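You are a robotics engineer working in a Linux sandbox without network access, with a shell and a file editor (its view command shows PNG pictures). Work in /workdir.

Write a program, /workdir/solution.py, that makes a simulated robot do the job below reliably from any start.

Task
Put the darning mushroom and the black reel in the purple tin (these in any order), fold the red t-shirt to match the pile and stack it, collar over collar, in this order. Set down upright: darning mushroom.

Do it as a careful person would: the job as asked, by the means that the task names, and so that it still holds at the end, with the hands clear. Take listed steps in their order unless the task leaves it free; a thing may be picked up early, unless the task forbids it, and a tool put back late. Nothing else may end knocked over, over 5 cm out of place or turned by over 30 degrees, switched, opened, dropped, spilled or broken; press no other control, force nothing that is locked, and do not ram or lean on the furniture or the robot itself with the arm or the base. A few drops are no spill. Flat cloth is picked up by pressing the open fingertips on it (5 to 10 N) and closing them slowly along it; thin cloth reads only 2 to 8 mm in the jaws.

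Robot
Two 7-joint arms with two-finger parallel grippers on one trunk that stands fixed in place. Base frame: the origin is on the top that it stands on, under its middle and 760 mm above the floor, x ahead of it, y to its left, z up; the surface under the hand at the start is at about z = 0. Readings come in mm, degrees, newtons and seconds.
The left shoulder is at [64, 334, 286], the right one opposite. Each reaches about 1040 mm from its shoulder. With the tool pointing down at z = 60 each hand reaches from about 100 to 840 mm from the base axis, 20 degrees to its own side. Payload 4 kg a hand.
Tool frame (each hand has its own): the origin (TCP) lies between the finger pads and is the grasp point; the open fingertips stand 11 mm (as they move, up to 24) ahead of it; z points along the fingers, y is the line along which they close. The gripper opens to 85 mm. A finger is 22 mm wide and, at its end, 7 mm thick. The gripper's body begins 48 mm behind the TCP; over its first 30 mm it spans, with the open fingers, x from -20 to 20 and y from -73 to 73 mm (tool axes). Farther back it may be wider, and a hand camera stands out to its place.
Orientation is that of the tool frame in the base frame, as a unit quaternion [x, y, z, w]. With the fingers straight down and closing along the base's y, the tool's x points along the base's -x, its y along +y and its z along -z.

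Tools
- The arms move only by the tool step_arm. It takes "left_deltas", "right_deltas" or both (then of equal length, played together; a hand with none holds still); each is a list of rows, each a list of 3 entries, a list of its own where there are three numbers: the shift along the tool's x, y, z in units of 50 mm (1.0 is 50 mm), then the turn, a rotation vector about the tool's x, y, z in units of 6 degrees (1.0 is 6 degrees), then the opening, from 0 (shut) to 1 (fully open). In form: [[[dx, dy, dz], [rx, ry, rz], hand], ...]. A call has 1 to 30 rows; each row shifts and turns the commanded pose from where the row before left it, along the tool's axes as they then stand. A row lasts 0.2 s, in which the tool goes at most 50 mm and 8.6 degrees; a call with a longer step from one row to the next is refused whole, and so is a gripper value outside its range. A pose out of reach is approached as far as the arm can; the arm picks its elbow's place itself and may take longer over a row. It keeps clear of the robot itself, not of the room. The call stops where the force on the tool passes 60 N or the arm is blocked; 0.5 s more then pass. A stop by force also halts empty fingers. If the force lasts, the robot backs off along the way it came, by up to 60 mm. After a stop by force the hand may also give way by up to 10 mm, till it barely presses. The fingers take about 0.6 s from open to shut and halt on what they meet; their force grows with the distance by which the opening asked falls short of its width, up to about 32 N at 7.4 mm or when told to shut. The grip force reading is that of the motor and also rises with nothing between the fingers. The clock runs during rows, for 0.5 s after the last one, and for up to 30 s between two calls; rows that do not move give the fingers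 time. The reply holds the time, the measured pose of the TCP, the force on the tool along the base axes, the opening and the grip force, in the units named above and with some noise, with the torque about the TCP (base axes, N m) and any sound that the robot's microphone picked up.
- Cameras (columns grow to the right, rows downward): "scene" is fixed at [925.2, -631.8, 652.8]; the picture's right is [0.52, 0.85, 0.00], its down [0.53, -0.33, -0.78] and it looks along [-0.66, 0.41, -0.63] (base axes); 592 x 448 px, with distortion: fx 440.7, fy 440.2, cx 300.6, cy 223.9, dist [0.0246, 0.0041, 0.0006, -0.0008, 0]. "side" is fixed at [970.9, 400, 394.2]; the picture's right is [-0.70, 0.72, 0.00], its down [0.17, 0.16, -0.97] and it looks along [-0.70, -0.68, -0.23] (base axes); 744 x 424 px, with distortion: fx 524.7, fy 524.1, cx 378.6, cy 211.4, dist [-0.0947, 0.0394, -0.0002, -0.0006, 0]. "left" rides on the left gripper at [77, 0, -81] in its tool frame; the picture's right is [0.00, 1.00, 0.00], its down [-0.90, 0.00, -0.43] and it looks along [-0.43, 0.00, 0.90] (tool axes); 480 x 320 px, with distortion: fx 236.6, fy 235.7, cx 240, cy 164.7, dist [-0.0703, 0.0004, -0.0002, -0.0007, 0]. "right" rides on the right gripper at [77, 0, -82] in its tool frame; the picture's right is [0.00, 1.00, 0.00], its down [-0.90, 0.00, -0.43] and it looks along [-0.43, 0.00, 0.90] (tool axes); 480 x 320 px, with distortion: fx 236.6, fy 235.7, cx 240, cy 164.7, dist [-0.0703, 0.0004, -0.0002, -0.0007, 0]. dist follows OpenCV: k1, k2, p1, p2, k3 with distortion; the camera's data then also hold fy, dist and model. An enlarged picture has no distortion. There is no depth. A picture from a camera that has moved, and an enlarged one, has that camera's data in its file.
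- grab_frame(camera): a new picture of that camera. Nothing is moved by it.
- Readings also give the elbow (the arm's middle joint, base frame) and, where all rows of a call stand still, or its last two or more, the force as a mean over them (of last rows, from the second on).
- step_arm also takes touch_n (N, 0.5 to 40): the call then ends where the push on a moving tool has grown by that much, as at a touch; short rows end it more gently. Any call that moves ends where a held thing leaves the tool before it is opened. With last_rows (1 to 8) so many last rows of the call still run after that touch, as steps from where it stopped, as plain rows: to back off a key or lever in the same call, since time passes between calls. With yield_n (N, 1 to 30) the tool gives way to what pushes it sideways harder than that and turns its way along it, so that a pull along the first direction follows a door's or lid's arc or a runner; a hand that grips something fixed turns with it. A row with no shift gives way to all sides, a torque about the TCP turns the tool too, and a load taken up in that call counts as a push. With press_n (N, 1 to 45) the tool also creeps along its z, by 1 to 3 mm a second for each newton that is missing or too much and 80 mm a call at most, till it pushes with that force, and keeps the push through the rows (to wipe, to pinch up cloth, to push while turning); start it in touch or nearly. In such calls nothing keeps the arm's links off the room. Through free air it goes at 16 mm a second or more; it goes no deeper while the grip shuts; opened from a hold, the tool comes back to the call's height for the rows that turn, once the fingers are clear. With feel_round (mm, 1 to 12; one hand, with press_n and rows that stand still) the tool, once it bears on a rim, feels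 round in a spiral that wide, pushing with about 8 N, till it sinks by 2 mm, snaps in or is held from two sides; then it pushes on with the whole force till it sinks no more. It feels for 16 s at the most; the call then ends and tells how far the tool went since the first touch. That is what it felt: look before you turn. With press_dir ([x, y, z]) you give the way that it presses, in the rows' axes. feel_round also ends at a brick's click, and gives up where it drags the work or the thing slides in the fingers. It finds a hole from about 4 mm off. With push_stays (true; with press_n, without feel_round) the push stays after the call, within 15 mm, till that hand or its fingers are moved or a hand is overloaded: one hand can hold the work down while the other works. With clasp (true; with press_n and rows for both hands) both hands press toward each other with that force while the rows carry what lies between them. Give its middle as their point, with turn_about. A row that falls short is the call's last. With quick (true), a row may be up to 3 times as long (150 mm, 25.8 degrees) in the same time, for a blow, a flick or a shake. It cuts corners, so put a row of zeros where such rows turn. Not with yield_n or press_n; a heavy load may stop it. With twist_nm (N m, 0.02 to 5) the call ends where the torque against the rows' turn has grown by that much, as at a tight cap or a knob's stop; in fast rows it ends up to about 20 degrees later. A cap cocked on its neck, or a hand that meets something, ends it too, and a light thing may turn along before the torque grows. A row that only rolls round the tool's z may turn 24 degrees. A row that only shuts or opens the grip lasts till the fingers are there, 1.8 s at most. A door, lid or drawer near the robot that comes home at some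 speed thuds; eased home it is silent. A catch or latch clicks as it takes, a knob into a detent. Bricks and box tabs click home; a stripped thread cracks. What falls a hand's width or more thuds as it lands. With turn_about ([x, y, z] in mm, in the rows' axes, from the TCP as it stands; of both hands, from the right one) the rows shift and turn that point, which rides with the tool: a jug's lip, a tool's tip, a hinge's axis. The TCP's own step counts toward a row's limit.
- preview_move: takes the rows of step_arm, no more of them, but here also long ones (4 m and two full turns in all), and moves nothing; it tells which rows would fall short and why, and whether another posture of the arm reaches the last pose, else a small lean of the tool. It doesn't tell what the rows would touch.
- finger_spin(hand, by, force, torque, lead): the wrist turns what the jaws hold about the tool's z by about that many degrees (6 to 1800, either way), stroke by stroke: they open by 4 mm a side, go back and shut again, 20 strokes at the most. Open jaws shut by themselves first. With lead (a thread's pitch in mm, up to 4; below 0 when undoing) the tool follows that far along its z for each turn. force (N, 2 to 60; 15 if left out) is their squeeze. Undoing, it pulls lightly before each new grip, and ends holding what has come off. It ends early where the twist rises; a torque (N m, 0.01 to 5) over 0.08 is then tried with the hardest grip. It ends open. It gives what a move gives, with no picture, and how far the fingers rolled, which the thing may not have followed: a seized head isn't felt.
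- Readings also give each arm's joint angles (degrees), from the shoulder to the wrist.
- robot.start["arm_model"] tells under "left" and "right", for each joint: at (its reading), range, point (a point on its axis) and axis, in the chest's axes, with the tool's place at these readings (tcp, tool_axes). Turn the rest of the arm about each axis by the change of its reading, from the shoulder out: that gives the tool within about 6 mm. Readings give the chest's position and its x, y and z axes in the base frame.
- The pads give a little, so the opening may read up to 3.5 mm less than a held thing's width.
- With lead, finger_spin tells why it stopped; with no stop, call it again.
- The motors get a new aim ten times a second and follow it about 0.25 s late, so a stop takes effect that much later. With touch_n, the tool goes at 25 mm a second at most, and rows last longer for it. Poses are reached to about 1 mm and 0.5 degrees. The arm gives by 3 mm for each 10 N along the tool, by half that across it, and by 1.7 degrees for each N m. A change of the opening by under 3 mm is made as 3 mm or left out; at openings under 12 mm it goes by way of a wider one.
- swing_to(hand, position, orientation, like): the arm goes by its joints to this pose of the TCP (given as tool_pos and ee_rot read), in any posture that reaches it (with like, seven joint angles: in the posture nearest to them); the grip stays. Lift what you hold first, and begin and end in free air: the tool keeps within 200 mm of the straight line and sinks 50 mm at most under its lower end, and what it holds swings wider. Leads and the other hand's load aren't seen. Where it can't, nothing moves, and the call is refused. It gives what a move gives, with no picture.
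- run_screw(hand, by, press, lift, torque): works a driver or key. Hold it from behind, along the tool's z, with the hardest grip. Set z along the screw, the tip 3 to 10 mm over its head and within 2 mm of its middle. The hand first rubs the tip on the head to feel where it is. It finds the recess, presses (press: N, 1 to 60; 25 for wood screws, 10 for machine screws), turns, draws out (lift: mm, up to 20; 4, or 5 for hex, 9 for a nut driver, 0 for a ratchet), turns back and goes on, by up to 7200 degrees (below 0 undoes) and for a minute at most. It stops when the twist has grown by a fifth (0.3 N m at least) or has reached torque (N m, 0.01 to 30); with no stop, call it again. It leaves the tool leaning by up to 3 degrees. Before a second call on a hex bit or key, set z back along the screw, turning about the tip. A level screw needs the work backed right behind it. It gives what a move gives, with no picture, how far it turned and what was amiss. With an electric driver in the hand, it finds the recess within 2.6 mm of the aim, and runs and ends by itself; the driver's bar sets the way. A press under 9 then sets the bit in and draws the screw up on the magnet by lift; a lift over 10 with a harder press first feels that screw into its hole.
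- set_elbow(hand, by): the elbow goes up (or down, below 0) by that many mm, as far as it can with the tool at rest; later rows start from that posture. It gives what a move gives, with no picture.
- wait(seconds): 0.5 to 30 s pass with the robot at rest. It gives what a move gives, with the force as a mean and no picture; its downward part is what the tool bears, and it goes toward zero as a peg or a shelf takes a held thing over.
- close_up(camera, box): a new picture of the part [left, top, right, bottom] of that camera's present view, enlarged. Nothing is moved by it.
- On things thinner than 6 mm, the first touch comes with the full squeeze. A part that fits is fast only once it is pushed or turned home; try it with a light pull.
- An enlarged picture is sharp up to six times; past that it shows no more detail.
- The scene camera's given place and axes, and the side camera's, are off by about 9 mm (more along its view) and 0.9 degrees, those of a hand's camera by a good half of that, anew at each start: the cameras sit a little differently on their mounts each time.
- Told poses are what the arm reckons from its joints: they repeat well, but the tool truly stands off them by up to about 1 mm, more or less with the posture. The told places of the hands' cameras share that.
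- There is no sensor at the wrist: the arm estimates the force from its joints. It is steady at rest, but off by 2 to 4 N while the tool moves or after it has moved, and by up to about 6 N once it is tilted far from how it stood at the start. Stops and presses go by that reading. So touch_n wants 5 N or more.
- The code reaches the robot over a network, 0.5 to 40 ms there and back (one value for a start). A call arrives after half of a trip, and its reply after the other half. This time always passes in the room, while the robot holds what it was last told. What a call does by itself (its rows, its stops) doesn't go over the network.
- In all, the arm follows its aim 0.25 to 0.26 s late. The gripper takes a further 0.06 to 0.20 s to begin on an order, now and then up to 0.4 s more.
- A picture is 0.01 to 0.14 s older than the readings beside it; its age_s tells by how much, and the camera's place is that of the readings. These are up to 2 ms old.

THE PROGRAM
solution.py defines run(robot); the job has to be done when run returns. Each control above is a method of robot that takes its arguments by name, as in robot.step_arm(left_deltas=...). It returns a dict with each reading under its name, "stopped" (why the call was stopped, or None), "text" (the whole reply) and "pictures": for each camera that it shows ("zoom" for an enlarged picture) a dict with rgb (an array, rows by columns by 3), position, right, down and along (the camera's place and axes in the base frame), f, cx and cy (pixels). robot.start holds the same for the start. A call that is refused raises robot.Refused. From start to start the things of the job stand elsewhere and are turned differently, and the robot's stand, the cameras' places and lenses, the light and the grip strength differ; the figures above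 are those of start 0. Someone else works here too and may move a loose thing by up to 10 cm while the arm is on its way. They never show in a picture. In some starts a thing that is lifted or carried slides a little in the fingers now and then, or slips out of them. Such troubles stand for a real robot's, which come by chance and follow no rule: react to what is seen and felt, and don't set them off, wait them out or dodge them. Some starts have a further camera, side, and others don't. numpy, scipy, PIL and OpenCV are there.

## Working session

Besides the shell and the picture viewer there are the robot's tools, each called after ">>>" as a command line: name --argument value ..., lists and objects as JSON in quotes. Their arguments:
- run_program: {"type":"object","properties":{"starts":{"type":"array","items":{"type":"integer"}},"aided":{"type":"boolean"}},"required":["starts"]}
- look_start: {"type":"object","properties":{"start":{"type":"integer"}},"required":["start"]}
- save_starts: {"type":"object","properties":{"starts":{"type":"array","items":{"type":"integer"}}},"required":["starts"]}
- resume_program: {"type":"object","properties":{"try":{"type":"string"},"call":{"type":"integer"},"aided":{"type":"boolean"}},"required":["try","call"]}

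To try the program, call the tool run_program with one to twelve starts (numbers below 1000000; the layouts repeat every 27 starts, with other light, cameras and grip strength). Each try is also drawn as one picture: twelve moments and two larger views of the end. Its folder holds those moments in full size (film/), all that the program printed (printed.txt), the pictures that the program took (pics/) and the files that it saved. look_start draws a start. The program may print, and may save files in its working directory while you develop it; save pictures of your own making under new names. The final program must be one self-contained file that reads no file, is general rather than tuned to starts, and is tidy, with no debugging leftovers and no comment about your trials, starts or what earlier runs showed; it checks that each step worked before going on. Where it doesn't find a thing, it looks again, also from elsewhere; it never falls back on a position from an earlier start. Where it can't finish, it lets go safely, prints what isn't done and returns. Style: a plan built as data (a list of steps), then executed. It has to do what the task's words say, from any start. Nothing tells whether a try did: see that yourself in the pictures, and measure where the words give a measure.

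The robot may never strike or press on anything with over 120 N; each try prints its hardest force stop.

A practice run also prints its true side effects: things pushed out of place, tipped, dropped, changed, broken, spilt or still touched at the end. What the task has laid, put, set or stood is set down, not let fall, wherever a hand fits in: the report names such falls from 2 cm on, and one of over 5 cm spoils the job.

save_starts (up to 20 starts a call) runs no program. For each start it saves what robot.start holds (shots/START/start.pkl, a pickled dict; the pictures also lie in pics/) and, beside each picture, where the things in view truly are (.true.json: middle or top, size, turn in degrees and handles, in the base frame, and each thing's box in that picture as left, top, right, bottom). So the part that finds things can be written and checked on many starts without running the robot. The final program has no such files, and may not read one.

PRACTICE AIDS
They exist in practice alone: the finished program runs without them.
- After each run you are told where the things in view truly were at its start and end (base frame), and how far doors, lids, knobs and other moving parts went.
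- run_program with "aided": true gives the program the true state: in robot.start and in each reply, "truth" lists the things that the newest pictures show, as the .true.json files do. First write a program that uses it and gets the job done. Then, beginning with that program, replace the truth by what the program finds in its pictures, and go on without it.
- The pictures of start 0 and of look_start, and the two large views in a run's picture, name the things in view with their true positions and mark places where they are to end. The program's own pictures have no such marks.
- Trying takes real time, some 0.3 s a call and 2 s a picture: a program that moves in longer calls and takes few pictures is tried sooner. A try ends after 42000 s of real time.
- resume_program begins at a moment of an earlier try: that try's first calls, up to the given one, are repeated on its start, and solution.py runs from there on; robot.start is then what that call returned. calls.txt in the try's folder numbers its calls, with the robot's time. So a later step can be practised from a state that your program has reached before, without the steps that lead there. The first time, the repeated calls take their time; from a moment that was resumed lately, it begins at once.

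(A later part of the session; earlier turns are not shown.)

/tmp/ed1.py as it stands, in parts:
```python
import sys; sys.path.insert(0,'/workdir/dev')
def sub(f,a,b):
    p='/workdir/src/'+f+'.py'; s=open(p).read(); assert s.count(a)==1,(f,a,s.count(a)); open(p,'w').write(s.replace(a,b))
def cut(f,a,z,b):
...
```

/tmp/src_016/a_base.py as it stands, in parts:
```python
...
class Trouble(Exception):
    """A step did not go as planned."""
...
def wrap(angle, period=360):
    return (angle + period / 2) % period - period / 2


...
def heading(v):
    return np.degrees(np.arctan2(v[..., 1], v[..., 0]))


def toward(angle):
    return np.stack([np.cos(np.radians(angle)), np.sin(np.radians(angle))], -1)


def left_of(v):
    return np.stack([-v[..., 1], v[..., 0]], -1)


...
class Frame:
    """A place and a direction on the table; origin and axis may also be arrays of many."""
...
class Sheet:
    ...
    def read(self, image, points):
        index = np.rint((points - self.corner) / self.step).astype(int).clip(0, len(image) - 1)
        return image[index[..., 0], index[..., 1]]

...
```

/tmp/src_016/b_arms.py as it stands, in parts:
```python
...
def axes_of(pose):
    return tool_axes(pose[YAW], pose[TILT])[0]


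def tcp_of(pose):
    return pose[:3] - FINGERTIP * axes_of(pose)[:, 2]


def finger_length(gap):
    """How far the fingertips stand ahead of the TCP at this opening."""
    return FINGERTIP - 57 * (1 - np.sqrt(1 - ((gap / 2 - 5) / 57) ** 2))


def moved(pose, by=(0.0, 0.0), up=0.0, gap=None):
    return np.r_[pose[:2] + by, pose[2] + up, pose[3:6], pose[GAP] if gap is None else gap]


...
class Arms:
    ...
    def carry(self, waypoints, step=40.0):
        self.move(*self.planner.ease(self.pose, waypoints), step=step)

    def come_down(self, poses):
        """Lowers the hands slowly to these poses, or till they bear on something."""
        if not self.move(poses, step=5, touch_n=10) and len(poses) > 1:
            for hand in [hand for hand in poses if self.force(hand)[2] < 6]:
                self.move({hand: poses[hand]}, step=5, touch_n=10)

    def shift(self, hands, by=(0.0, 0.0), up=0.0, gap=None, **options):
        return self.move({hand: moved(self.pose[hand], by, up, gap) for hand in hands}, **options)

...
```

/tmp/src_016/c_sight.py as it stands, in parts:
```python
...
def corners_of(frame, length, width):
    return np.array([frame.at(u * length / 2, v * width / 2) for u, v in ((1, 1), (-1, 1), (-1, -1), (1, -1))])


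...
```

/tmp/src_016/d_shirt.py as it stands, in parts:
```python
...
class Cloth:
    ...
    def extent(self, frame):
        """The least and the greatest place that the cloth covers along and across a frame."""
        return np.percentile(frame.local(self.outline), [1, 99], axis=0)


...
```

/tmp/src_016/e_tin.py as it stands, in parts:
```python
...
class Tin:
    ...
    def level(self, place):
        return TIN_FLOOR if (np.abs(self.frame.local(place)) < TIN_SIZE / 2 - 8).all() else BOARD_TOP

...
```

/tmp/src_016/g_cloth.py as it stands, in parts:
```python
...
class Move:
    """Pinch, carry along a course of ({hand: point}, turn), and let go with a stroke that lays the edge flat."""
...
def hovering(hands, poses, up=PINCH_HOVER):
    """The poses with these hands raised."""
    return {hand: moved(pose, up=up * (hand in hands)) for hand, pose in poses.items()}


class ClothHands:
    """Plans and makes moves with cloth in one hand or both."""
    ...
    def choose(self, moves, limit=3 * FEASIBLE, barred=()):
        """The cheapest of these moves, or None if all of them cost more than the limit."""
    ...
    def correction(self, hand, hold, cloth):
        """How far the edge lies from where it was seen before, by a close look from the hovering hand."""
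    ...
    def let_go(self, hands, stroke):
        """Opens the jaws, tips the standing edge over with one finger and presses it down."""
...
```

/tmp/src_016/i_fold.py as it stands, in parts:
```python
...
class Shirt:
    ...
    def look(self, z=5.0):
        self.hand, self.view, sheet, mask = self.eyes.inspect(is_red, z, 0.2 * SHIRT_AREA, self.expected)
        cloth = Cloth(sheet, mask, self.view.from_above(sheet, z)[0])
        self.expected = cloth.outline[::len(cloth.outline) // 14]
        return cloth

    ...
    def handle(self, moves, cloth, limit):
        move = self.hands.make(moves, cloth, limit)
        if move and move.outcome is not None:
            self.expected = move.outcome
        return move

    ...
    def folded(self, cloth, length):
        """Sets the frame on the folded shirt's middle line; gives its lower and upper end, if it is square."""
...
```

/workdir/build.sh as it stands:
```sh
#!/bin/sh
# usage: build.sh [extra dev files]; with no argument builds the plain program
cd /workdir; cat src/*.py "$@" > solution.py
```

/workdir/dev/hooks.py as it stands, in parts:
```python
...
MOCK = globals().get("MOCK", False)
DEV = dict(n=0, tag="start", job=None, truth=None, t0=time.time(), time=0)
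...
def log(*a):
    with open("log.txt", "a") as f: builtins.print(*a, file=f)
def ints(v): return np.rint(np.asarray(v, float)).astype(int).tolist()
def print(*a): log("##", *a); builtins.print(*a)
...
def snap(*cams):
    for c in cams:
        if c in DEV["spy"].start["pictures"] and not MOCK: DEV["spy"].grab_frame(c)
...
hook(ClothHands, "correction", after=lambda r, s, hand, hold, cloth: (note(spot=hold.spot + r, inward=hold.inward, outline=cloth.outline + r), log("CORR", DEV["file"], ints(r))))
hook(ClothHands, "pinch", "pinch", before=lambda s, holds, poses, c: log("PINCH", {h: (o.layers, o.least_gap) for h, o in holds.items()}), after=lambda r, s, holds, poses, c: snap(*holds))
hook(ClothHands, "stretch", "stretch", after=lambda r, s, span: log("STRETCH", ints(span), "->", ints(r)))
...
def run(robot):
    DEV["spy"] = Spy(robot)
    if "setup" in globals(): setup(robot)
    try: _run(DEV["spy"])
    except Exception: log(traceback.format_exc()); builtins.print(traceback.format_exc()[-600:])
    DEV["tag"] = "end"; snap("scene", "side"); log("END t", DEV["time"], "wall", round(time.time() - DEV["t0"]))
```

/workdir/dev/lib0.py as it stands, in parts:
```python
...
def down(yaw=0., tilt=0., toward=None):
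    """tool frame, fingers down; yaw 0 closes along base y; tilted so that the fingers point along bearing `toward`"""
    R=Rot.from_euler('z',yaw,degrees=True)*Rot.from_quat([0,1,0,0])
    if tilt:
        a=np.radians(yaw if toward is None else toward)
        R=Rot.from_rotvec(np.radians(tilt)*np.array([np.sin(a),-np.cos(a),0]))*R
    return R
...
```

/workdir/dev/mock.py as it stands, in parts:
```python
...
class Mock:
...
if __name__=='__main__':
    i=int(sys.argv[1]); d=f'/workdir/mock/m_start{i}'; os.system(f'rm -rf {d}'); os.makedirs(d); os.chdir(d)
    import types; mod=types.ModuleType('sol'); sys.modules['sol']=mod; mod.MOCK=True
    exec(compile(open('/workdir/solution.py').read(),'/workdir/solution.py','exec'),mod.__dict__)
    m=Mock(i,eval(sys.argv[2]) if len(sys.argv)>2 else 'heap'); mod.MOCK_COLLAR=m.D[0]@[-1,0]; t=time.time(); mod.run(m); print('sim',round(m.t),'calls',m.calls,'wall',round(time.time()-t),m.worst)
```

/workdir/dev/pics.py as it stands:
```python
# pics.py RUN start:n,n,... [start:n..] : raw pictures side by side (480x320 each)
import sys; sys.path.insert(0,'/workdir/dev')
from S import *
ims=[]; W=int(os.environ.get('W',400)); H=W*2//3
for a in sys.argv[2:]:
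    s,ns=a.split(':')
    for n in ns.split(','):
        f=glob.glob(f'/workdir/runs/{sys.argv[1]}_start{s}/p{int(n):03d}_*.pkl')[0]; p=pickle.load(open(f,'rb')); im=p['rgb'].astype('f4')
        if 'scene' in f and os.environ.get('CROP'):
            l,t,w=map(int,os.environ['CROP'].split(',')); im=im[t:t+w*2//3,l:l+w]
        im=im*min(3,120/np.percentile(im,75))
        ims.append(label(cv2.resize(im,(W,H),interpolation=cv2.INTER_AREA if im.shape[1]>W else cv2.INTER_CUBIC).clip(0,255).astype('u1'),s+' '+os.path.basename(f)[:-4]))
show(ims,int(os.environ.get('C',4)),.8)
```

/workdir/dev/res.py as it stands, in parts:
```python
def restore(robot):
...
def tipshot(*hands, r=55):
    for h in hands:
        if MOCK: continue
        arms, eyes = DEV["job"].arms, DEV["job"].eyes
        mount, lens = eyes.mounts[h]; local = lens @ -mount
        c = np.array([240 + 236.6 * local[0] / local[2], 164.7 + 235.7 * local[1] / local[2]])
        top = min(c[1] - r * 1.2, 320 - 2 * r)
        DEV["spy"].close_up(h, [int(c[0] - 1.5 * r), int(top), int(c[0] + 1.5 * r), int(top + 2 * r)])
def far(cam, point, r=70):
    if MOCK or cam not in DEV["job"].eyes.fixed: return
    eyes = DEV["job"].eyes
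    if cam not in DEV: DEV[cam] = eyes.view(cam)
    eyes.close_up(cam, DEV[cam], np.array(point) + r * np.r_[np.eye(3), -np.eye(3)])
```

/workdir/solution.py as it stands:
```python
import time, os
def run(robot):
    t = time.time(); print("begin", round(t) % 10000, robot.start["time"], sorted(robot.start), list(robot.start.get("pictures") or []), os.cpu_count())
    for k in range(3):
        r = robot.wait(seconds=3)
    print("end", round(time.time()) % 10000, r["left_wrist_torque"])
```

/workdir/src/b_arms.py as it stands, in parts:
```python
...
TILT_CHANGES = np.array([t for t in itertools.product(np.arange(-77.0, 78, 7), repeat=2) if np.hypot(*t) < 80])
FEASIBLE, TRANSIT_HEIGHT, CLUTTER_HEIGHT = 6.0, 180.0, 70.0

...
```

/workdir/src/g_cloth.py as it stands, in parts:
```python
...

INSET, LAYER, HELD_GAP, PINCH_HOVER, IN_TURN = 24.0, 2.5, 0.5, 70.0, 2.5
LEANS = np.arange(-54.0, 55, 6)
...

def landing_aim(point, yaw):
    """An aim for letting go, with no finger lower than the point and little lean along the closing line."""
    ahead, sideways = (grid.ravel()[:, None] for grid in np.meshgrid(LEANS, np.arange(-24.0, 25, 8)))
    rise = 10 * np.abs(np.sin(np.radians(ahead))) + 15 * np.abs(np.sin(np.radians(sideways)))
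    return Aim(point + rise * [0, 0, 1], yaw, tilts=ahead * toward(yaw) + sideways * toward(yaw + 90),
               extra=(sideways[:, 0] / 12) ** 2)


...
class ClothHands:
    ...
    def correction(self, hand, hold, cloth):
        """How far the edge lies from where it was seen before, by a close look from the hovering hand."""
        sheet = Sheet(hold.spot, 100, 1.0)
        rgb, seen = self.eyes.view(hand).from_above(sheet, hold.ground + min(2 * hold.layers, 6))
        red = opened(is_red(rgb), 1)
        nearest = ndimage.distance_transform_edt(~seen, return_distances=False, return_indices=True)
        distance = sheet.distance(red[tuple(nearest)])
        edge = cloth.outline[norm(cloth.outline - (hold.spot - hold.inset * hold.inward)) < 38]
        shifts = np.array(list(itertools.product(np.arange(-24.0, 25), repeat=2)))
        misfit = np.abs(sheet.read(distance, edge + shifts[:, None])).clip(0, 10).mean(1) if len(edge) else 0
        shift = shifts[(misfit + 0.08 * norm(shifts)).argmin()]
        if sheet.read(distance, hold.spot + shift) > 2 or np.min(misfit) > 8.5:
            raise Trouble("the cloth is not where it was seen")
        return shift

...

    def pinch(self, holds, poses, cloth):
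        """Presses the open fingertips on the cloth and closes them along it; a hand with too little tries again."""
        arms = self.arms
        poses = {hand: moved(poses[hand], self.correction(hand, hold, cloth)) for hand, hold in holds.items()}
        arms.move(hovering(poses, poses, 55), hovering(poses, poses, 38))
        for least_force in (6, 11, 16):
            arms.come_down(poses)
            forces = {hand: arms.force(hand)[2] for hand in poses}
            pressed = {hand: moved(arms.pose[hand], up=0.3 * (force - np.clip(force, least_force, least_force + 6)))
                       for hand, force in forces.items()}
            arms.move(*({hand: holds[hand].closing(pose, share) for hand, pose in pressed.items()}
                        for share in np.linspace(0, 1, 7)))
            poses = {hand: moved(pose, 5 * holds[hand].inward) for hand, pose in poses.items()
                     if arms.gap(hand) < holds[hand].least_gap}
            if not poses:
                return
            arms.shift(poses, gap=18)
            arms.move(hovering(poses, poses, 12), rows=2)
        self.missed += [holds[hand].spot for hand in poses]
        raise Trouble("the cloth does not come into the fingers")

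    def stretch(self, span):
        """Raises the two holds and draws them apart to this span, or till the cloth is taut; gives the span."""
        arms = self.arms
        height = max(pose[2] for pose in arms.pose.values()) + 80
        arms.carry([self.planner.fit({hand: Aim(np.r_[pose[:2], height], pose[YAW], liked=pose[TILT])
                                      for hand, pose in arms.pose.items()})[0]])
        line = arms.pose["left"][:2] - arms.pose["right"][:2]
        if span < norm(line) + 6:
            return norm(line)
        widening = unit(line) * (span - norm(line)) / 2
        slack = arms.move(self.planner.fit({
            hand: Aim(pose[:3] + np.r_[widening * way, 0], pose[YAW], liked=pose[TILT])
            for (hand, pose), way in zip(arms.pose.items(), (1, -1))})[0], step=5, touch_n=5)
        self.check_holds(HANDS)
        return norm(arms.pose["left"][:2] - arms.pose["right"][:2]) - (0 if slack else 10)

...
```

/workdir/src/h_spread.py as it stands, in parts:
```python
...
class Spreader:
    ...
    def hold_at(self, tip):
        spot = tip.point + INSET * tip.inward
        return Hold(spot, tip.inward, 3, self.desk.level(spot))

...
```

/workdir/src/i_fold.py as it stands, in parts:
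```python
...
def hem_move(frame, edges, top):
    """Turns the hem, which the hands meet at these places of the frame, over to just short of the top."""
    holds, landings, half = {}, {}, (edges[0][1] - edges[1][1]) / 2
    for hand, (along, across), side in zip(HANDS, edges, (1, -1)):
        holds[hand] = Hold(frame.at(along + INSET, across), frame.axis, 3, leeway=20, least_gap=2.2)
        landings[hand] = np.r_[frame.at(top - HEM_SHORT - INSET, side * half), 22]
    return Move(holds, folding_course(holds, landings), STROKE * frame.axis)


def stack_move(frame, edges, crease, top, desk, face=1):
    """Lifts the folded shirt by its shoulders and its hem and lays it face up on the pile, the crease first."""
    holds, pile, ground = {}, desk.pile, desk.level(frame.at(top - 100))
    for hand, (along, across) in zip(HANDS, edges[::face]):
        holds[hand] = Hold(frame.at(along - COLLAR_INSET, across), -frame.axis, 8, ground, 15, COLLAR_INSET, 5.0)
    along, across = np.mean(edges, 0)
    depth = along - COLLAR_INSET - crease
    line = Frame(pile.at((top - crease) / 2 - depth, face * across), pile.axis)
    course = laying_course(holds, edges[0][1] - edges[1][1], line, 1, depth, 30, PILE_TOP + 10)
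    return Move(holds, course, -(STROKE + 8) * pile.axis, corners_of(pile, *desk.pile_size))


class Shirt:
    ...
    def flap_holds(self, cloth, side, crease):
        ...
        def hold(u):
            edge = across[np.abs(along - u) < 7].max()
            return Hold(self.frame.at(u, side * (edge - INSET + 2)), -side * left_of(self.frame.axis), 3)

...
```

```bash
cd /workdir; cat /tmp/ed1.py | head -20; cat > /tmp/e1.py <<'EOF'
exec(open('/tmp/ed1.py').read().split('\nsub(')[0].split('\ncut(')[0]) if False else None
def sub(f,a,b):
    p='/workdir/src/'+f+'.py'; s=open(p).read(); assert s.count(a)==1,(f,a,s.count(a)); open(p,'w').write(s.replace(a,b))
def cut(f,a,z,new):
    p='/workdir/src/'+f+'.py'; s=open(p).read(); assert s.count(a)==1,(f,a,s.count(a)); i=s.index(a); j=s.index(z,i) if z else len(s); open(p,'w').write(s[:i]+new+s[j:])
EOF
cat > /tmp/x.py <<'EOF'
exec(open('/tmp/e1.py').read())
cut('g_cloth','INSET, LAYER, HELD_GAP','def landing_aim','''INSET, THIN, HELD_GAP, PINCH_HOVER, IN_TURN = 24.0, 2.5, 0.5, 70.0, 2.5
LEANS = np.arange(-54.0, 55, 6)


@dataclass
class Hold:
    """A pinch at an edge: the inner finger comes down on the spot and the outer one sweeps the edge up to it."""
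    spot: np.ndarray
    inward: np.ndarray
    ground: float = 0.0
    thickness: float = THIN
    leeway: float = 35.0
    inset: float = INSET
    least_gap: float = HELD_GAP
    most_pitch: float = 4.0

    @property
    def gap(self):
        return self.inset + 16

    def variants(self):
        """The hold itself and turned about its spot, each with a cost."""
        return [(2.0 * abs(way), replace(self, inward=toward(heading(self.inward) + way * self.leeway)))
                for way in (0, 1, -1)]

    def aim(self, yaw):
        side, lean = left_of(self.inward), np.radians(LEANS)
        tilts = LEANS[:, None] * side + np.degrees(np.arcsin(self.thickness / self.gap)) * self.inward
        height = (self.ground - 0.5 + self.thickness / 2 + 10 * np.abs(np.sin(lean))
                  - (FINGERTIP - finger_length(self.gap)) * np.cos(lean))
        place = self.spot - self.gap / 2 * self.inward + (10 * np.cos(lean) * (5 * lean).clip(-1, 1))[:, None] * side
        return Aim(np.c_[place, height], yaw, self.gap, tilts=tilts)

    def heights(self, pose):
        """How high the inner and the outer fingertip stand."""
        axes, half = axes_of(pose), max(pose[GAP], self.thickness) / 2
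        way = np.sign(axes[:2, 1] @ self.inward)
        corners = np.array([[(x, side * (half + y), finger_length(2 * half)) for x in (-11, 11) for y in (0, 7)]
                            for side in (way, -way)])
        return tcp_of(pose)[2] + (corners @ axes[2]).min(1)

    def seated(self, pose, heights):
        """The pose pitched and raised so that its fingertips stand at these heights, the inner one at any rate."""
        pose = pose.copy()
        for _ in range(4):
            pitch, misses = pose[TILT] @ self.inward, heights - self.heights(pose)
            wanted = pitch + np.degrees((misses[0] - misses[1]) / (max(pose[GAP], self.thickness) + 7))
            pose[TILT] += (np.clip(wanted, 0, self.most_pitch) - pitch) * self.inward
        return moved(pose, up=heights[0] - self.heights(pose)[0])

    def closing(self, pose, share):
        """The pose part way through shutting on the inner finger, with both fingertips kept down."""
        return self.seated(moved(pose, share * (self.gap / 2 - 2) * self.inward, gap=(1 - share) * self.gap),
                           self.heights(pose))


''')
sub('g_cloth',"hold.ground + min(2 * hold.layers, 6))","hold.ground + 6)")
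cut('g_cloth','    def pinch(self, holds','    def stretch','''    def press(self, poses, force):
        """The poses in which the hands, which touch, would press with about this force."""
        return {hand: moved(self.arms.pose[hand], up=GIVE * (self.arms.force(hand)[2] - force)) for hand in poses}

    def feel(self, holds, poses):
        """Touches thick cloth with the inner finger and then the ground with the outer one; gives both heights."""
        arms, heights = self.arms, {hand: np.array([0.0, hold.ground]) for hand, hold in holds.items()}
        arms.come_down({hand: hold.seated(poses[hand], np.full(2, hold.ground - 1)) for hand, hold in holds.items()})
        for hand, hold in holds.items():
            heights[hand][0] = hold.heights(arms.now(hand))[0]
        steep = {hand: hold.seated(poses[hand], heights[hand] + [3, 0]) for hand, hold in holds.items()}
        arms.move(hovering(steep, steep, 2), hovering(steep, steep, -3.5), rows=2)
        for hand, hold in holds.items():
            heights[hand][1] = hold.heights(arms.now(hand))[1]
        return heights

    def pinch(self, holds, poses, cloth):
        """Presses the open fingertips on the cloth and closes them along it; a hand with too little tries again."""
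        arms = self.arms
        poses = {hand: moved(poses[hand], self.correction(hand, hold, cloth)) for hand, hold in holds.items()}
        arms.move(hovering(poses, poses, 55), hovering(poses, poses, 38))
        for least_force in (6, 11, 16):
            arms.come_down(poses)
            forces = {hand: arms.force(hand)[2] for hand in poses}
            pressed = {hand: moved(arms.pose[hand], up=GIVE * (force - np.clip(force, least_force, least_force + 6)))
                       for hand, force in forces.items()}
            arms.move(*({hand: holds[hand].closing(pose, share) for hand, pose in pressed.items()}
                        for share in np.linspace(0, 1, 7)))
            poses = {hand: moved(pose, 5 * holds[hand].inward) for hand, pose in poses.items()
                     if arms.gap(hand) < holds[hand].least_gap}
            if not poses:
                return
            arms.shift(poses, gap=18)
            arms.move(hovering(poses, poses, 12), rows=2)
        self.missed += [holds[hand].spot for hand in poses]
        raise Trouble("the cloth does not come into the fingers")

''')
sub('b_arms',"FEASIBLE, TRANSIT_HEIGHT, CLUTTER_HEIGHT = 6.0, 180.0, 70.0","FEASIBLE, TRANSIT_HEIGHT, CLUTTER_HEIGHT, GIVE = 6.0, 180.0, 70.0, 0.3")
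sub('h_spread',"Hold(spot, tip.inward, 3, self.desk.level(spot))","Hold(spot, tip.inward, self.desk.level(spot))")
sub('i_fold',"frame.axis, 3, leeway=20, least_gap=2.2)","frame.axis, 0, 5, leeway=20, least_gap=2.2, most_pitch=16)")
sub('i_fold',"-frame.axis, 8, ground, 15, COLLAR_INSET, 5.0)","-frame.axis, ground, 9, 15, COLLAR_INSET, 5.0, 18)")
sub('i_fold',"-side * left_of(self.frame.axis), 3)","-side * left_of(self.frame.axis))")
EOF
python3 /tmp/x.py
sed -i 's/(o.layers, o.least_gap)/(o.thickness, o.least_gap)/' dev/hooks.py
cat > dev/r0.py <<'EOF'

P = dict(force=13, bias=0.5, rows=12, sweep=False, shots=(1.0,), pitch=None)
def tips_log(what, holds):
    arms = DEV["job"].arms
    log("TIPS", what, " | ".join(f"{h} z{np.round(o.heights(moved(arms.now(h), gap=arms.gap(h))), 1).tolist()} cmd{np.round(o.heights(arms.pose[h]), 1).tolist()} pitch {arms.now(h)[TILT] @ o.inward:.1f} F{np.round(arms.force(h), 1).tolist()} T{(np.array(arms.reply[h + '_wrist_torque'])[:2] @ left_of(o.inward)):.2f} g{arms.gap(h)}" for h, o in holds.items()))
def thick_pinch(self, holds, poses, cloth):
    arms = self.arms
    poses = {hand: moved(poses[hand], self.correction(hand, hold, cloth)) for hand, hold in holds.items()}
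    arms.move(hovering(poses, poses, 55), hovering(poses, poses, 30)); tips_log("free", holds)
    heights = {hand: np.array([0.0, hold.ground]) for hand, hold in holds.items()}
    arms.come_down({hand: hold.seated(poses[hand], np.full(2, hold.ground - 1)) for hand, hold in holds.items()})
    tips_log("inner", holds)
    if P["sweep"]:
        base = self.press(holds, 0)
        for d in (1, 2.5, 5, 3):
            arms.move(hovering(base, base, -d)); arms.move(hovering(base, base, -d)); tips_log(f"sweep {d}", holds)
    tipshot(*holds)
    for hand, hold in holds.items(): heights[hand][0] = hold.heights(arms.now(hand))[0]
    steep = {hand: hold.seated(poses[hand], heights[hand] + [3, 0]) for hand, hold in holds.items()}
    arms.move(hovering(steep, steep, 2), hovering(steep, steep, -3.5), rows=2); tips_log("outer", holds)
    for hand, hold in holds.items(): heights[hand][1] = hold.heights(arms.now(hand))[1]
    pick = lambda k, h: P[k][h] if isinstance(P[k], dict) else P[k]
    pressed = {hand: hold.seated(poses[hand], heights[hand] + [pick("bias", hand), 0] - GIVE * pick("force", hand)) for hand, hold in holds.items()}
    arms.move(pressed); tips_log("both", holds); tipshot(*holds)
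    shares, done = np.linspace(0, 1, P["rows"] + 1)[1:], 0
    for stop in P["shots"]:
        arms.move(*({hand: holds[hand].closing(pose, share) for hand, pose in pressed.items()} for share in shares if done + 1e-6 < share < stop + 1e-6))
        done = stop; tips_log(f"closed {stop}", holds); tipshot(*holds)
ClothHands.pinch = thick_pinch
def shots(*points):
    arms = DEV["job"].arms; snap(*HANDS)
    for cam in ("scene", "side"): far(cam, *points)
EOF
cat > dev/r1.py <<'EOF'

P.update(sweep=True, shots=(0.5, 1.0))
def experiment(robot):
    job = restore(robot); sh, arms = job.shirt, job.arms; hands, desk = sh.hands, sh.desk
    cloth = sh.look(8); sh.folded(cloth, 430); fr, pile = sh.frame, desk.pile; half = desk.pile_size[0] / 2
    edges = sh.edges(cloth, 1)
    holds = {h: Hold(fr.at(u - 34, v), -fr.axis, 0, 5, 15, 34, 1, 14) for h, (u, v) in zip(HANDS, edges)}
    w = (edges[0][1] - edges[1][1]) / 2; L = PILE_TOP
    def line(f, u, z): return ({h: np.r_[f.at(u, s * w), z] for h, s in zip(HANDS, (1, -1))}, wrap(heading(f.axis) - heading(fr.axis)))
    p0 = -half + 30
    course = [line(fr, 370, 110), line(fr, 250, 270), line(fr, 130, 410), line(fr, 110, 480), line(pile, p0 - 20, L + 430),
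              line(pile, p0 + 25, L + 385), line(pile, p0 + 100, L + 315), line(pile, half + 22, L + 205),
              line(pile, half - 45, L + 172), line(pile, half - 115, L + 110), line(pile, -half + 58, L + 52), line(pile, -half + 36, L + 16)]
    def perform(move, cloth):
        for index, (hs, poses) in enumerate(move.pinches):
            if index: arms.carry([hovering(hs, poses)])
            hands.pinch({h: move.holds[h] for h in hs}, poses, cloth)
        arms.carry(move.path[:1]); tipshot(*HANDS); snap(*HANDS)
        arms.carry(move.path[1:4]); shots(np.r_[fr.at(110), 240], 270)
        arms.carry(move.path[4:5]); shots(np.r_[pile.at(-60), 260], 270)
        arms.carry(move.path[5:8]); shots(np.r_[pile.origin, 140], 170)
        arms.carry(move.path[8:]); shots(np.r_[pile.origin, 80], 150)
        hands.let_go(move.holds, move.stroke); shots(np.r_[pile.origin, 80], 150)
    hands.perform = perform
    move = Move(holds, course, -(STROKE + 8) * pile.axis, corners_of(pile, *desk.pile_size))
    if MOCK: print(hands.choose([move], 100).cost); return
    print(bool(sh.handle([move], cloth, 100)))
    cloth = sh.look(PILE_TOP + 10); log("RESULT", ints(cloth.extent(pile)))
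_run = experiment
EOF
cat > /tmp/mockres.py <<'EOF'
# crash check of a resumed experiment against the mock, with the cloth put as a strip or a packet
import sys,os,types,time,numpy as np
sys.path.insert(0,'/workdir/dev'); import mock
d='/workdir/mock/res'; os.system(f'rm -rf {d}'); os.makedirs(d); os.chdir(d)
mod=types.ModuleType('sol'); sys.modules['sol']=mod; mod.MOCK=True
exec(compile(open('/workdir/solution.py').read().replace('if MOCK: print(hands.choose','if 0: print(hands.choose'),'/workdir/solution.py','exec'),mod.__dict__)
m=mock.Mock(int(sys.argv[1])); mod.MOCK_COLLAR=m.D[0]@[-1,0]; c=m.cloth; uv=c.uv.copy()
uv[:,1]=np.where(np.abs(uv[:,1])>94,np.sign(uv[:,1])*188-uv[:,1],uv[:,1])
if sys.argv[5]=='packet': uv[:,0]=np.where(uv[:,0]<211,422-uv[:,0],uv[:,0])
fr=mod.Frame(np.array([float(sys.argv[2]),float(sys.argv[3])]),mod.toward(float(sys.argv[4]))); c.X=np.c_[fr.at(uv[:,:1],uv[:,1:]),np.zeros(len(uv))]
mod.run(m); print(open('log.txt').read()[-int(os.environ.get('N',5000)):])
EOF
./build.sh dev/hooks.py dev/res.py dev/r0.py dev/r1.py; N=7000 python3 /tmp/mockres.py 13 416 -506 39 strip | cut -c1-250
```

```text
import sys; sys.path.insert(0,'/workdir/dev')
def sub(f,a,b):
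    p='/workdir/src/'+f+'.py'; s=open(p).read(); assert s.count(a)==1,(f,a,s.count(a)); open(p,'w').write(s.replace(a,b))
def cut(f,a,z,b):
    p='/workdir/src/'+f+'.py'; s=open(p).read(); assert s.count(a)==1,(f,a,s.count(a)); i=s.index(a); j=s.index(z,i) if z else len(s); open(p,'w').write(s[:i]+b+s[j:])
True
  . look t=2.2 swing [0s] r [553 -334 246 -49 9 -10] F[0 0 0] g85.0 j[8 21 2 89 11 63 -60] like[7 21 0 89 0 63 -56]
LOOK p002_look_right.pkl t=2.2 wall=0 spread 0.50 truth [[397, -483, 0], [435, -529, 0], [639, -249, 0], [714, -342, 0], [745, -240, 0]] 0 0
FOLDED 430 [[5, -87], [441, 94]] pile [[-395, -461], [53, -232]] area 759 ridges 0.11
   -> [414, -503] 39 [[5, -91], [441, 90]] fill 0.96
CHOSE cost 6.0 span 0 left [685, -194] in -141 -> [347, -9, 68] right [772, -301] in -141 -> [447, -103, 71] stroke -133 cpu 0.4
  . ready t=4.4 swing [0s] l [709 -184 180 -51 22 -36] F[0 0 0] g85.0 j[26 53 -13 60 -17 31 33] like[31 52 0 60 0 34 20]
  . ready t=6.6 swing [0s] r [797 -292 180 -51 21 -18] F[0 0 0] g85.0 j[15 51 7 52 18 61 -69] like[12 51 0 52 0 62 -63]
  . ready t=7.7 n3 [0s] l [709 -184 76 -51 22 -36] F[0 0 0] g50.0 j[24 61 -16 64 -20 20 41] | r [797 -292 72 -51 7 -18] F[0 0 0] g50.0 j[12 71 4 25 15 81 -64] 
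  PREVIEW 30 every row is in reach
CORR p003_start_left.pkl [2, -5]
CORR p004_start_right.pkl [2, 1]
  . start t=8.6 n2 [0s] l [711 -189 36 -51 22 -36] F[0 0 0] g50.0 j[24 65 -17 63 -22 17 44] | r [799 -291 32 -51 7 -18] F[0 0 0] g50.0 j[12 74 4 27 15 77 -65] 
TIPS free left z[33.6, 28.4] cmd[33.6, 28.4] pitch 5.7 F[0.0, 0.0, 0.0] T0.00 g50.0 | right z[34.1, 28.5] cmd[34.1, 28.5] pitch 5.7 F[0.0, 0.0, 0.0] T0.00 g50.0
  . start t=10.5 n7 [0s] l [711 -189 4 -51 26 -33] F[0 0 0] g50.0 j[29 66 -11 66 -24 9 44] | r [799 -291 -1 -51 11 -14] F[0 0 0] g50.0 j[11 69 2 43 16 60 -68] 
TIPS inner left z[-1.0, -1.0] cmd[-1.0, -1.0] pitch -0.0 F[0.0, 0.0, 0.0] T0.00 g50.0 | right z[-1.0, -1.0] cmd[-1.0, -1.0] pitch -0.0 F[0.0, 0.0, 0.0] T0.00 g50.0
  . start t=11.2 n1 [0s] l [711 -189 3 -51 26 -33] F[0 0 0] g50.0 j[29 66 -11 66 -24 9 44] | r [799 -291 -2 -51 11 -14] F[0 0 0] g50.0 j[10 69 2 43 16 60 -68] 
  . start t=11.9 n1 [0s] l [711 -189 3 -51 26 -33] F[0 0 0] g50.0 j[29 66 -11 66 -25 9 44] | r [799 -291 -2 -51 11 -14] F[0 0 0] g50.0 j[10 69 2 43 16 60 -68] 
TIPS sweep 1 left z[-2.0, -2.0] cmd[-2.0, -2.0] pitch -0.0 F[0.0, 0.0, 0.0] T0.00 g50.0 | right z[-2.0, -2.0] cmd[-2.0, -2.0] pitch -0.0 F[0.0, 0.0, 0.0] T0.00 g50.0
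  . start t=12.6 n1 [0s] l [711 -189 1 -51 26 -33] F[0 0 0] g50.0 j[29 66 -11 66 -25 9 45] | r [799 -291 -4 -51 11 -14] F[0 0 0] g50.0 j[10 69 2 43 16 60 -68] 
  . start t=13.3 n1 [0s] l [711 -189 1 -51 26 -33] F[0 0 0] g50.0 j[29 66 -11 66 -25 9 45] | r [799 -291 -4 -51 11 -14] F[0 0 0] g50.0 j[10 69 2 43 16 60 -68] 
TIPS sweep 2.5 left z[-3.5, -3.5] cmd[-3.5, -3.5] pitch -0.0 F[0.0, 0.0, 0.0] T0.00 g50.0 | right z[-3.5, -3.5] cmd[-3.5, -3.5] pitch -0.0 F[0.0, 0.0, 0.0] T0.00 g50.0
  . start t=14.0 n1 [0s] l [711 -189 -1 -51 26 -33] F[0 0 0] g50.0 j[29 67 -11 66 -25 9 45] | r [799 -291 -6 -51 11 -14] F[0 0 0] g50.0 j[10 70 2 43 16 59 -68] 
  . start t=14.7 n1 [0s] l [711 -189 -1 -51 26 -33] F[0 0 0] g50.0 j[29 67 -11 66 -26 9 45] | r [799 -291 -6 -51 11 -14] F[0 0 0] g50.0 j[10 70 2 43 16 59 -68] 
TIPS sweep 5 left z[-6.0, -6.0] cmd[-6.0, -6.0] pitch -0.0 F[0.0, 0.0, 0.0] T0.00 g50.0 | right z[-6.0, -6.0] cmd[-6.0, -6.0] pitch -0.0 F[0.0, 0.0, 0.0] T0.00 g50.0
  . start t=15.4 n1 [0s] l [711 -189 1 -51 26 -33] F[0 0 0] g50.0 j[29 66 -11 66 -26 9 45] | r [799 -291 -4 -51 11 -14] F[0 0 0] g50.0 j[10 69 2 43 16 60 -68] 
  . start t=16.1 n1 [0s] l [711 -189 1 -51 26 -33] F[0 0 0] g50.0 j[29 66 -11 66 -26 9 46] | r [799 -291 -4 -51 11 -14] F[0 0 0] g50.0 j[10 69 2 43 17 60 -68] 
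TIPS sweep 3 left z[-4.0, -4.0] cmd[-4.0, -4.0] pitch -0.0 F[0.0, 0.0, 0.0] T0.00 g50.0 | right z[-4.0, -4.0] cmd[-4.0, -4.0] pitch -0.0 F[0.0, 0.0, 0.0] T0.00 g50.0
  . start t=17.4 n4 [0s] l [711 -189 0 -51 26 -33] F[0 0 0] g50.0 j[29 66 -11 66 -27 9 46] | r [799 -291 -5 -51 11 -14] F[0 0 0] g50.0 j[10 69 1 43 17 60 -68] 
TIPS outer left z[-4.5, -4.5] cmd[-4.5, -4.5] pitch -0.0 F[0.0, 0.0, 0.0] T0.00 g50.0 | right z[-4.5, -4.5] cmd[-4.5, -4.5] pitch -0.0 F[0.0, 0.0, 0.0] T0.00 g50.0
  . start t=18.1 n1 [0s] l [711 -189 -3 -51 26 -33] F[0 0 0] g50.0 j[28 67 -12 66 -27 10 48] | r [799 -291 -8 -51 11 -15] F[0 0 0] g50.0 j[11 71 2 41 17 62 -68] 
TIPS both left z[-7.4, -8.4] cmd[-7.4, -8.4] pitch 1.1 F[0.0, 0.0, 0.0] T0.00 g50.0 | right z[-7.4, -8.4] cmd[-7.4, -8.4] pitch 1.0 F[0.0, 0.0, 0.0] T0.00 g50.0
  . start t=19.8 n6 [0s] l [702 -197 -1 -51 25 -34] F[0 0 0] g25.0 j[28 67 -12 66 -29 10 49] | r [790 -298 -5 -51 10 -15] F[0 0 0] g25.0 j[10 69 2 44 17 61 -68] 
TIPS closed 0.5 left z[-7.4, -8.4] cmd[-7.4, -8.4] pitch 2.0 F[0.0, 0.0, 0.0] T0.00 g25.0 | right z[-7.4, -8.4] cmd[-7.4, -8.4] pitch 1.8 F[0.0, 0.0, 0.0] T0.00 g25.0
  . start t=21.5 n6 [0s] l [693 -204 0 -51 22 -36] F[0 0 0] g3.5 j[27 67 -15 66 -31 12 52] | r [781 -306 -4 -51 8 -17] F[0 0 0] g3.5 j[11 70 2 41 18 65 -68] 
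TIPS closed 1.0 left z[-7.4, -8.4] cmd[-7.4, -8.4] pitch 5.2 F[0.0, 0.0, 0.0] T0.00 g3.5 | right z[-7.4, -8.4] cmd[-7.4, -8.4] pitch 4.9 F[0.0, 0.0, 0.0] T0.00 g3.5
  . start t=23.2 n6 [0s] l [658 -217 110 -51 14 -28] F[0 0 0] g3.5 j[38 58 4 53 -25 43 28] | r [744 -323 110 -51 7 7] F[0 0 0] g3.5 j[-7 55 -11 52 2 67 -50] 
  . start t=26.5 n14 [0s] l [456 -380 480 -51 21 -49] F[0 0 0] g3.5 j[59 34 3 47 -13 46 -2] | r [542 -487 480 -51 14 0] F[0 0 0] g3.5 j[-23 20 -3 48 -4 100 -32] 
  . start t=29.0 n10 [0s] l [329 -28 481 -43 -7 -28] F[0 0 0] g3.5 j[34 8 1 68 -27 93 7] | r [429 -122 481 -43 7 7] F[0 0 0] g3.5 j[18 11 -12 59 0 101 -73] 
  . start t=32.1 n13 [0s] l [490 143 256 -43 7 -21] F[0 0 0] g3.5 j[15 15 7 99 -25 58 47] | r [590 50 256 -43 0 14] F[0 0 0] g3.5 j[28 45 -5 47 -9 82 -73] 
  . start t=36.6 n20 [0s] l [347 -9 68 -43 4 -4] F[0 0 0] g3.5 j[44 31 -8 111 9 32 -15] | r [447 -103 71 -43 -17 16] F[0 0 0] g3.5 j[11 43 -8 93 -18 59 -49] 
  . letgo t=39.5 n12 [0s] l [318 -39 134 -43 4 -4] F[0 0 0] g30.0 j[52 25 -5 105 5 44 -17] | r [418 -133 137 -43 -17 16] F[0 0 0] g30.0 j[10 33 -3 97 -20 66 -46] 
## True
  . look t=40.2 n1 [0s] l [318 -39 180 -43 4 -4] F[0 0 0] g30.0 j[52 21 -5 101 4 52 -16] | r [418 -133 180 -43 -17 16] F[0 0 0] g30.0 j[11 29 -3 94 -19 72 -48] 
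  . look t=42.4 swing [0s] l [406 35 295 -40 10 -8] F[0 0 0] g30.0 j[40 10 0 94 0 62 0] like[40 10 0 94 0 62 0]
  . look t=44.6 swing [0s] r [418 -133 180 -43 -17 16] F[0 0 0] g30.0 j[10 29 -4 94 -19 72 -49] like[13 29 0 94 0 73 -56]
  . look t=45.3 n1 [0s] l [406 35 295 -40 10 -8] F[0 0 0] g40.0 j[40 10 0 94 0 62 0] | r [418 -133 180 -43 -17 16] F[0 0 0] g30.0 j[10 29 -4 94 -19 72 -49] 
LOOK p005_look_left.pkl t=45.3 wall=3 spread 0.22 truth [[396, -158, 0], [456, -225, 0], [534, -5, 51], [422, 101, 51], [401, -42, 51]] 0 0
RESULT [[-150, -152], [61, 81]]
END t 45.3 wall 3
```

>>> resume_program --try "016_start13" --call 235 --aided true

```text
start 13: the program ran to its end; ended at 400 s after 82 calls; force stops 0; side effects: none; picture: runs/019_start13/film.png
truly, at the start (base frame, mm): darning mushroom middle [199.0, -119.0, 41.0], turned 135.0 degrees; purple tin top [311.0, -191.0, 13.0], turned 135.0 degrees; black reel middle [221.0, -47.0, 29.0], turned 135.0 degrees; red t-shirt middle [688.0, -363.0, 35.0], its own corners (two of the hem, then the upper outer ends) [[714.0, -398.0, 1.0], [665.0, -377.0, 2.0], [600.0, -288.0, 1.0], [757.0, -350.0, 1.0]], the middle of its top edge [668.0, -341.0, 56.0], 18% lying open; bottle cap middle [351.0, -717.0, 185.0], turned 147.0 degrees; water bottle middle [351.0, -717.0, 94.0], turned 147.0 degrees; butterfly ornament middle [112.0, -741.0, 295.0], turned 135.0 degrees; folded yellow t-shirt middle [442.0, -2.0, 40.0], turned 136.0 degrees; crumpled tissue middle [320.0, -629.0, 8.0], its own corners [[343.0, -640.0, 0.0], [324.0, -607.0, 0.0], [301.0, -620.0, 0.0], [315.0, -656.0, 0.0]], 56% lying open; tub lid middle [339.0, -834.0, 115.0], turned 139.0 degrees; folded teal t-shirt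 middle [437.0, 5.0, 19.0], turned 134.0 degrees; white pile board middle [440.0, 3.0, 5.0], turned 135.0 degrees; aerial cable end middle [-10.0, -599.0, 363.0]; tissue pack middle [210.0, -715.0, 26.0]; bead loop middle [456.0, -751.0, 5.0], turned to 0.0 degrees (shut -35.0, open 35.0); purple tin middle [311.0, -191.0, 27.0], turned 135.0 degrees
truly, at the end (base frame, mm): darning mushroom middle [332.0, -215.0, 45.0], turned 135.0 degrees; purple tin top [311.0, -191.0, 13.0], turned 135.0 degrees; black reel middle [287.0, -168.0, 33.0], turned 117.0 degrees; red t-shirt middle [431.0, 9.0, 62.0], its own corners (two of the hem, then the upper outer ends) [[423.0, -95.0, 52.0], [310.0, 31.0, 10.0], [447.0, 61.0, 70.0], [553.0, -26.0, 44.0]], the middle of its top edge [369.0, -81.0, 82.0], 31% lying open; folded yellow t-shirt middle [442.0, -2.0, 40.0], turned 136.0 degrees; folded teal t-shirt middle [437.0, 5.0, 19.0], turned 134.0 degrees; white pile board middle [440.0, 3.0, 5.0], turned 135.0 degrees; purple tin middle [311.0, -191.0, 27.0], turned 135.0 degrees
truly, parts that move: bead loop turns from -35 (shut) to 35 (open) degrees: 0 at the start, 0 to 0 on the way, 0 at the end; door key turns from -35 (shut) to 35 (open) degrees: 0 at the start, 0 to 0 on the way, 0 at the end; blue door tag turns from -35 (shut) to 35 (open) degrees: -0 at the start, -0 to -0 on the way, -0 at the end; black door tag turns from -35 (shut) to 35 (open) degrees: -0 at the start, -0 to -0 on the way, -0 at the end; key fob turns from -35 (shut) to 35 (open) degrees: -0 at the start, -0 to -0 on the way, -0 at the end
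True
```

```bash
cd /workdir; grep -vE "^  \. " runs/019_start13/log.txt | cut -c1-300; grep -E "^  \. " runs/019_start13/log.txt | cut -c1-40 | tr '\n' ';'; ls runs/019_start13 | tr '\n' ' '
```

```text
LOOK p004_look_right.pkl t=345.8 wall=2646 spread 0.52 truth [[454, -549, 10], [401, -473, 23], [653, -321, 8], [674, -312, 31], [746, -238, 2]] 0.54 42.0
FOLDED 430 [[1, -97], [438, 97]] pile [[-393, -467], [48, -232]] area 788 ridges 0.6
   -> [416, -507] 39 [[1, -98], [437, 97]] fill 0.93
CHOSE cost 6.3 span 0 left [689, -206] in -141 -> [349, -10, 69] right [768, -313] in -126 -> [445, -101, 71] stroke -133 cpu 0.6
  PREVIEW 30 every row is in reach
CORR p005_start_left.pkl [4, -3]
CORR p006_start_right.pkl [1, -1]
TIPS free left z[33.4, 28.2] cmd[33.6, 28.4] pitch 5.9 F[0.7, 0.6, 0.5] T-0.16 g50.8 | right z[34.2, 28.4] cmd[34.3, 28.6] pitch 5.8 F[0.3, 0.3, -0.1] T-0.13 g50.4
TIPS inner left z[4.1, 3.9] cmd[-1.0, -1.0] pitch 0.1 F[-0.3, 2.6, 5.2] T-0.18 g50.8 | right z[3.2, 3.0] cmd[-1.0, -1.0] pitch 0.3 F[-1.5, 0.9, 4.7] T-0.35 g50.4
TIPS sweep 1 left z[3.8, 3.9] cmd[-0.4, -0.4] pitch -0.1 F[-0.2, 2.4, 8.6] T-0.30 g50.8 | right z[3.3, 2.9] cmd[-0.6, -0.6] pitch 0.4 F[-1.3, 0.7, 4.2] T-0.32 g50.4
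TIPS sweep 2.5 left z[3.9, 3.9] cmd[-1.9, -1.9] pitch -0.0 F[-0.9, 2.7, 10.3] T-0.39 g51.2 | right z[2.9, 3.0] cmd[-2.1, -2.1] pitch -0.2 F[-3.2, 1.1, 10.2] T-0.39 g50.8
TIPS sweep 5 left z[3.2, 2.8] cmd[-4.4, -4.4] pitch 0.4 F[-2.9, 1.4, 18.3] T-0.71 g52.0 | right z[2.5, 2.5] cmd[-4.6, -4.6] pitch 0.0 F[-4.8, 1.0, 12.8] T-0.44 g51.2
TIPS sweep 3 left z[3.4, 3.1] cmd[-2.4, -2.4] pitch 0.2 F[-2.0, 0.7, 16.6] T-0.66 g52.0 | right z[2.6, 2.6] cmd[-2.6, -2.6] pitch -0.1 F[-3.0, 0.8, 10.5] T-0.62 g51.2
TIPS outer left z[4.8, -0.1] cmd[2.6, -3.5] pitch 5.5 F[0.5, 1.1, 13.4] T0.21 g51.6 | right z[3.5, -1.0] cmd[1.9, -3.5] pitch 4.4 F[-2.4, 1.8, 7.3] T0.09 g50.8
TIPS both left z[3.9, 0.5] cmd[-0.3, -4.1] pitch 3.7 F[-0.7, 1.8, 15.9] T-0.09 g51.6 | right z[3.0, -0.7] cmd[-1.0, -5.0] pitch 3.7 F[-1.4, 1.1, 8.1] T-0.03 g50.8
TIPS closed 0.5 left z[3.7, 0.6] cmd[-0.3, -4.1] pitch 6.2 F[1.8, 5.1, 16.3] T0.39 g24.8 | right z[3.1, -0.2] cmd[-1.0, -5.0] pitch 6.1 F[1.7, 3.1, 8.9] T0.07 g24.4
TIPS closed 1.0 left z[2.9, 0.2] cmd[-0.3, -3.0] pitch 14.2 F[3.9, 4.1, 17.1] T-0.03 g4.0 | right z[1.7, -1.2] cmd[-1.0, -3.9] pitch 13.6 F[2.7, 4.8, 11.6] T0.13 g2.9
## True
LOOK p047_look_left.pkl t=399.9 wall=3811 spread 0.28 truth [[423, -95, 52], [310, 31, 10], [447, 61, 70], [553, -26, 44], [369, -81, 82]] 0.31 98.0
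RESULT [[-128, -107], [97, 132]]
END t 399.9 wall 3814
  . look t=342.1 swing [5s] r [552 -336 ;  . look t=343.9 swing [6s] r [521 -307 ;  . look t=345.8 swing [7s] r [539 -342 ;  . ready t=350.8 swing [17s] l [713 -19;  . ready t=353.7 swing [11s] r [790 -29;  . ready t=355.9 n3 [10s] l [712 -196 7;  . start t=357.2 n2 [5s] l [717 -199 36;  . start t=359.1 n7 [46s] l [718 -200 9;  . start t=359.8 n1 [23s] l [717 -200 9;  . start t=360.6 n1 [20s] l [717 -200 8;  . start t=361.3 n1 [20s] l [717 -201 8;  . start t=362.0 n1 [21s] l [718 -201 9;  . start t=362.7 n1 [20s] l [717 -202 8;  . start t=363.4 n1 [19s] l [717 -203 8;  . start t=364.1 n1 [19s] l [717 -203 8;  . start t=364.9 n1 [18s] l [717 -203 8;  . start t=366.2 n4 [33s] l [721 -198 7;  . start t=367.0 n1 [15s] l [721 -199 7;  . start t=368.7 n6 [31s] l [717 -201 1;  . start t=370.5 n6 [45s] l [701 -215 1;  . start t=372.5 n6 [82s] l [653 -223 9;  . start t=375.9 n14 [133s] l [461 -388;  . start t=379.7 n10 [119s] l [331 -33 ;  . start t=382.8 n12 [97s] l [493 143 2;  . start t=386.1 n13 [120s] l [351 -10 ;  . letgo t=390.0 n12 [116s] l [321 -40 ;  . look t=391.1 n1 [3s] l [321 -40 180 ;  . look t=393.8 swing [11s] l [406 36 2;  . look t=396.9 swing [12s] r [427 -232;  . look t=397.9 n1 [4s] l [406 36 296 -;  . look t=399.9 swing [8s] l [396 46 37;calls.txt film film.png log.txt p000_start_left.pkl p001_start_right.pkl p002_look_right.pkl p003_look_right.pkl p004_look_right.note p004_look_right.pkl p005_start_left.note p005_start_left.pkl p006_start_right.note p006_start_right.pkl p007_start_zleft.pkl p008_start_zright.pkl p009_start_zleft.pkl p010_start_zright.pkl p011_start_zleft.pkl p012_start_zright.pkl p013_start_zleft.pkl p014_start_zright.pkl p015_start_zleft.pkl p016_start_zright.pkl p017_start_left.pkl p018_start_right.pkl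 p019_start_left.pkl p020_start_right.pkl p021_start_scene.pkl p022_start_zscene.pkl p023_start_side.pkl p024_start_zside.pkl p025_start_left.pkl p026_start_right.pkl p027_start_zscene.pkl p028_start_zside.pkl p029_start_left.pkl p030_start_right.pkl p031_start_zscene.pkl p032_start_zside.pkl p033_start_left.pkl p034_start_right.pkl p035_start_zscene.pkl p036_start_zside.pkl p037_letgo_scene.pkl p038_letgo_left.pkl p039_letgo_right.pkl p040_letgo_left.pkl p041_letgo_right.pkl p042_start_left.pkl p043_start_right.pkl p044_start_zscene.pkl p045_start_zside.pkl p046_look_left.pkl p047_look_left.note p047_look_left.pkl p048_end_scene.pkl p049_end_side.pkl pics printed.txt solution.py 
```

```bash
cd /workdir; W=400 C=4 python3 dev/pics.py 019 13:9,11,13,15,10,12,14,16,22,24,27,28,31,32,35,47
```

```text
(no output)
```

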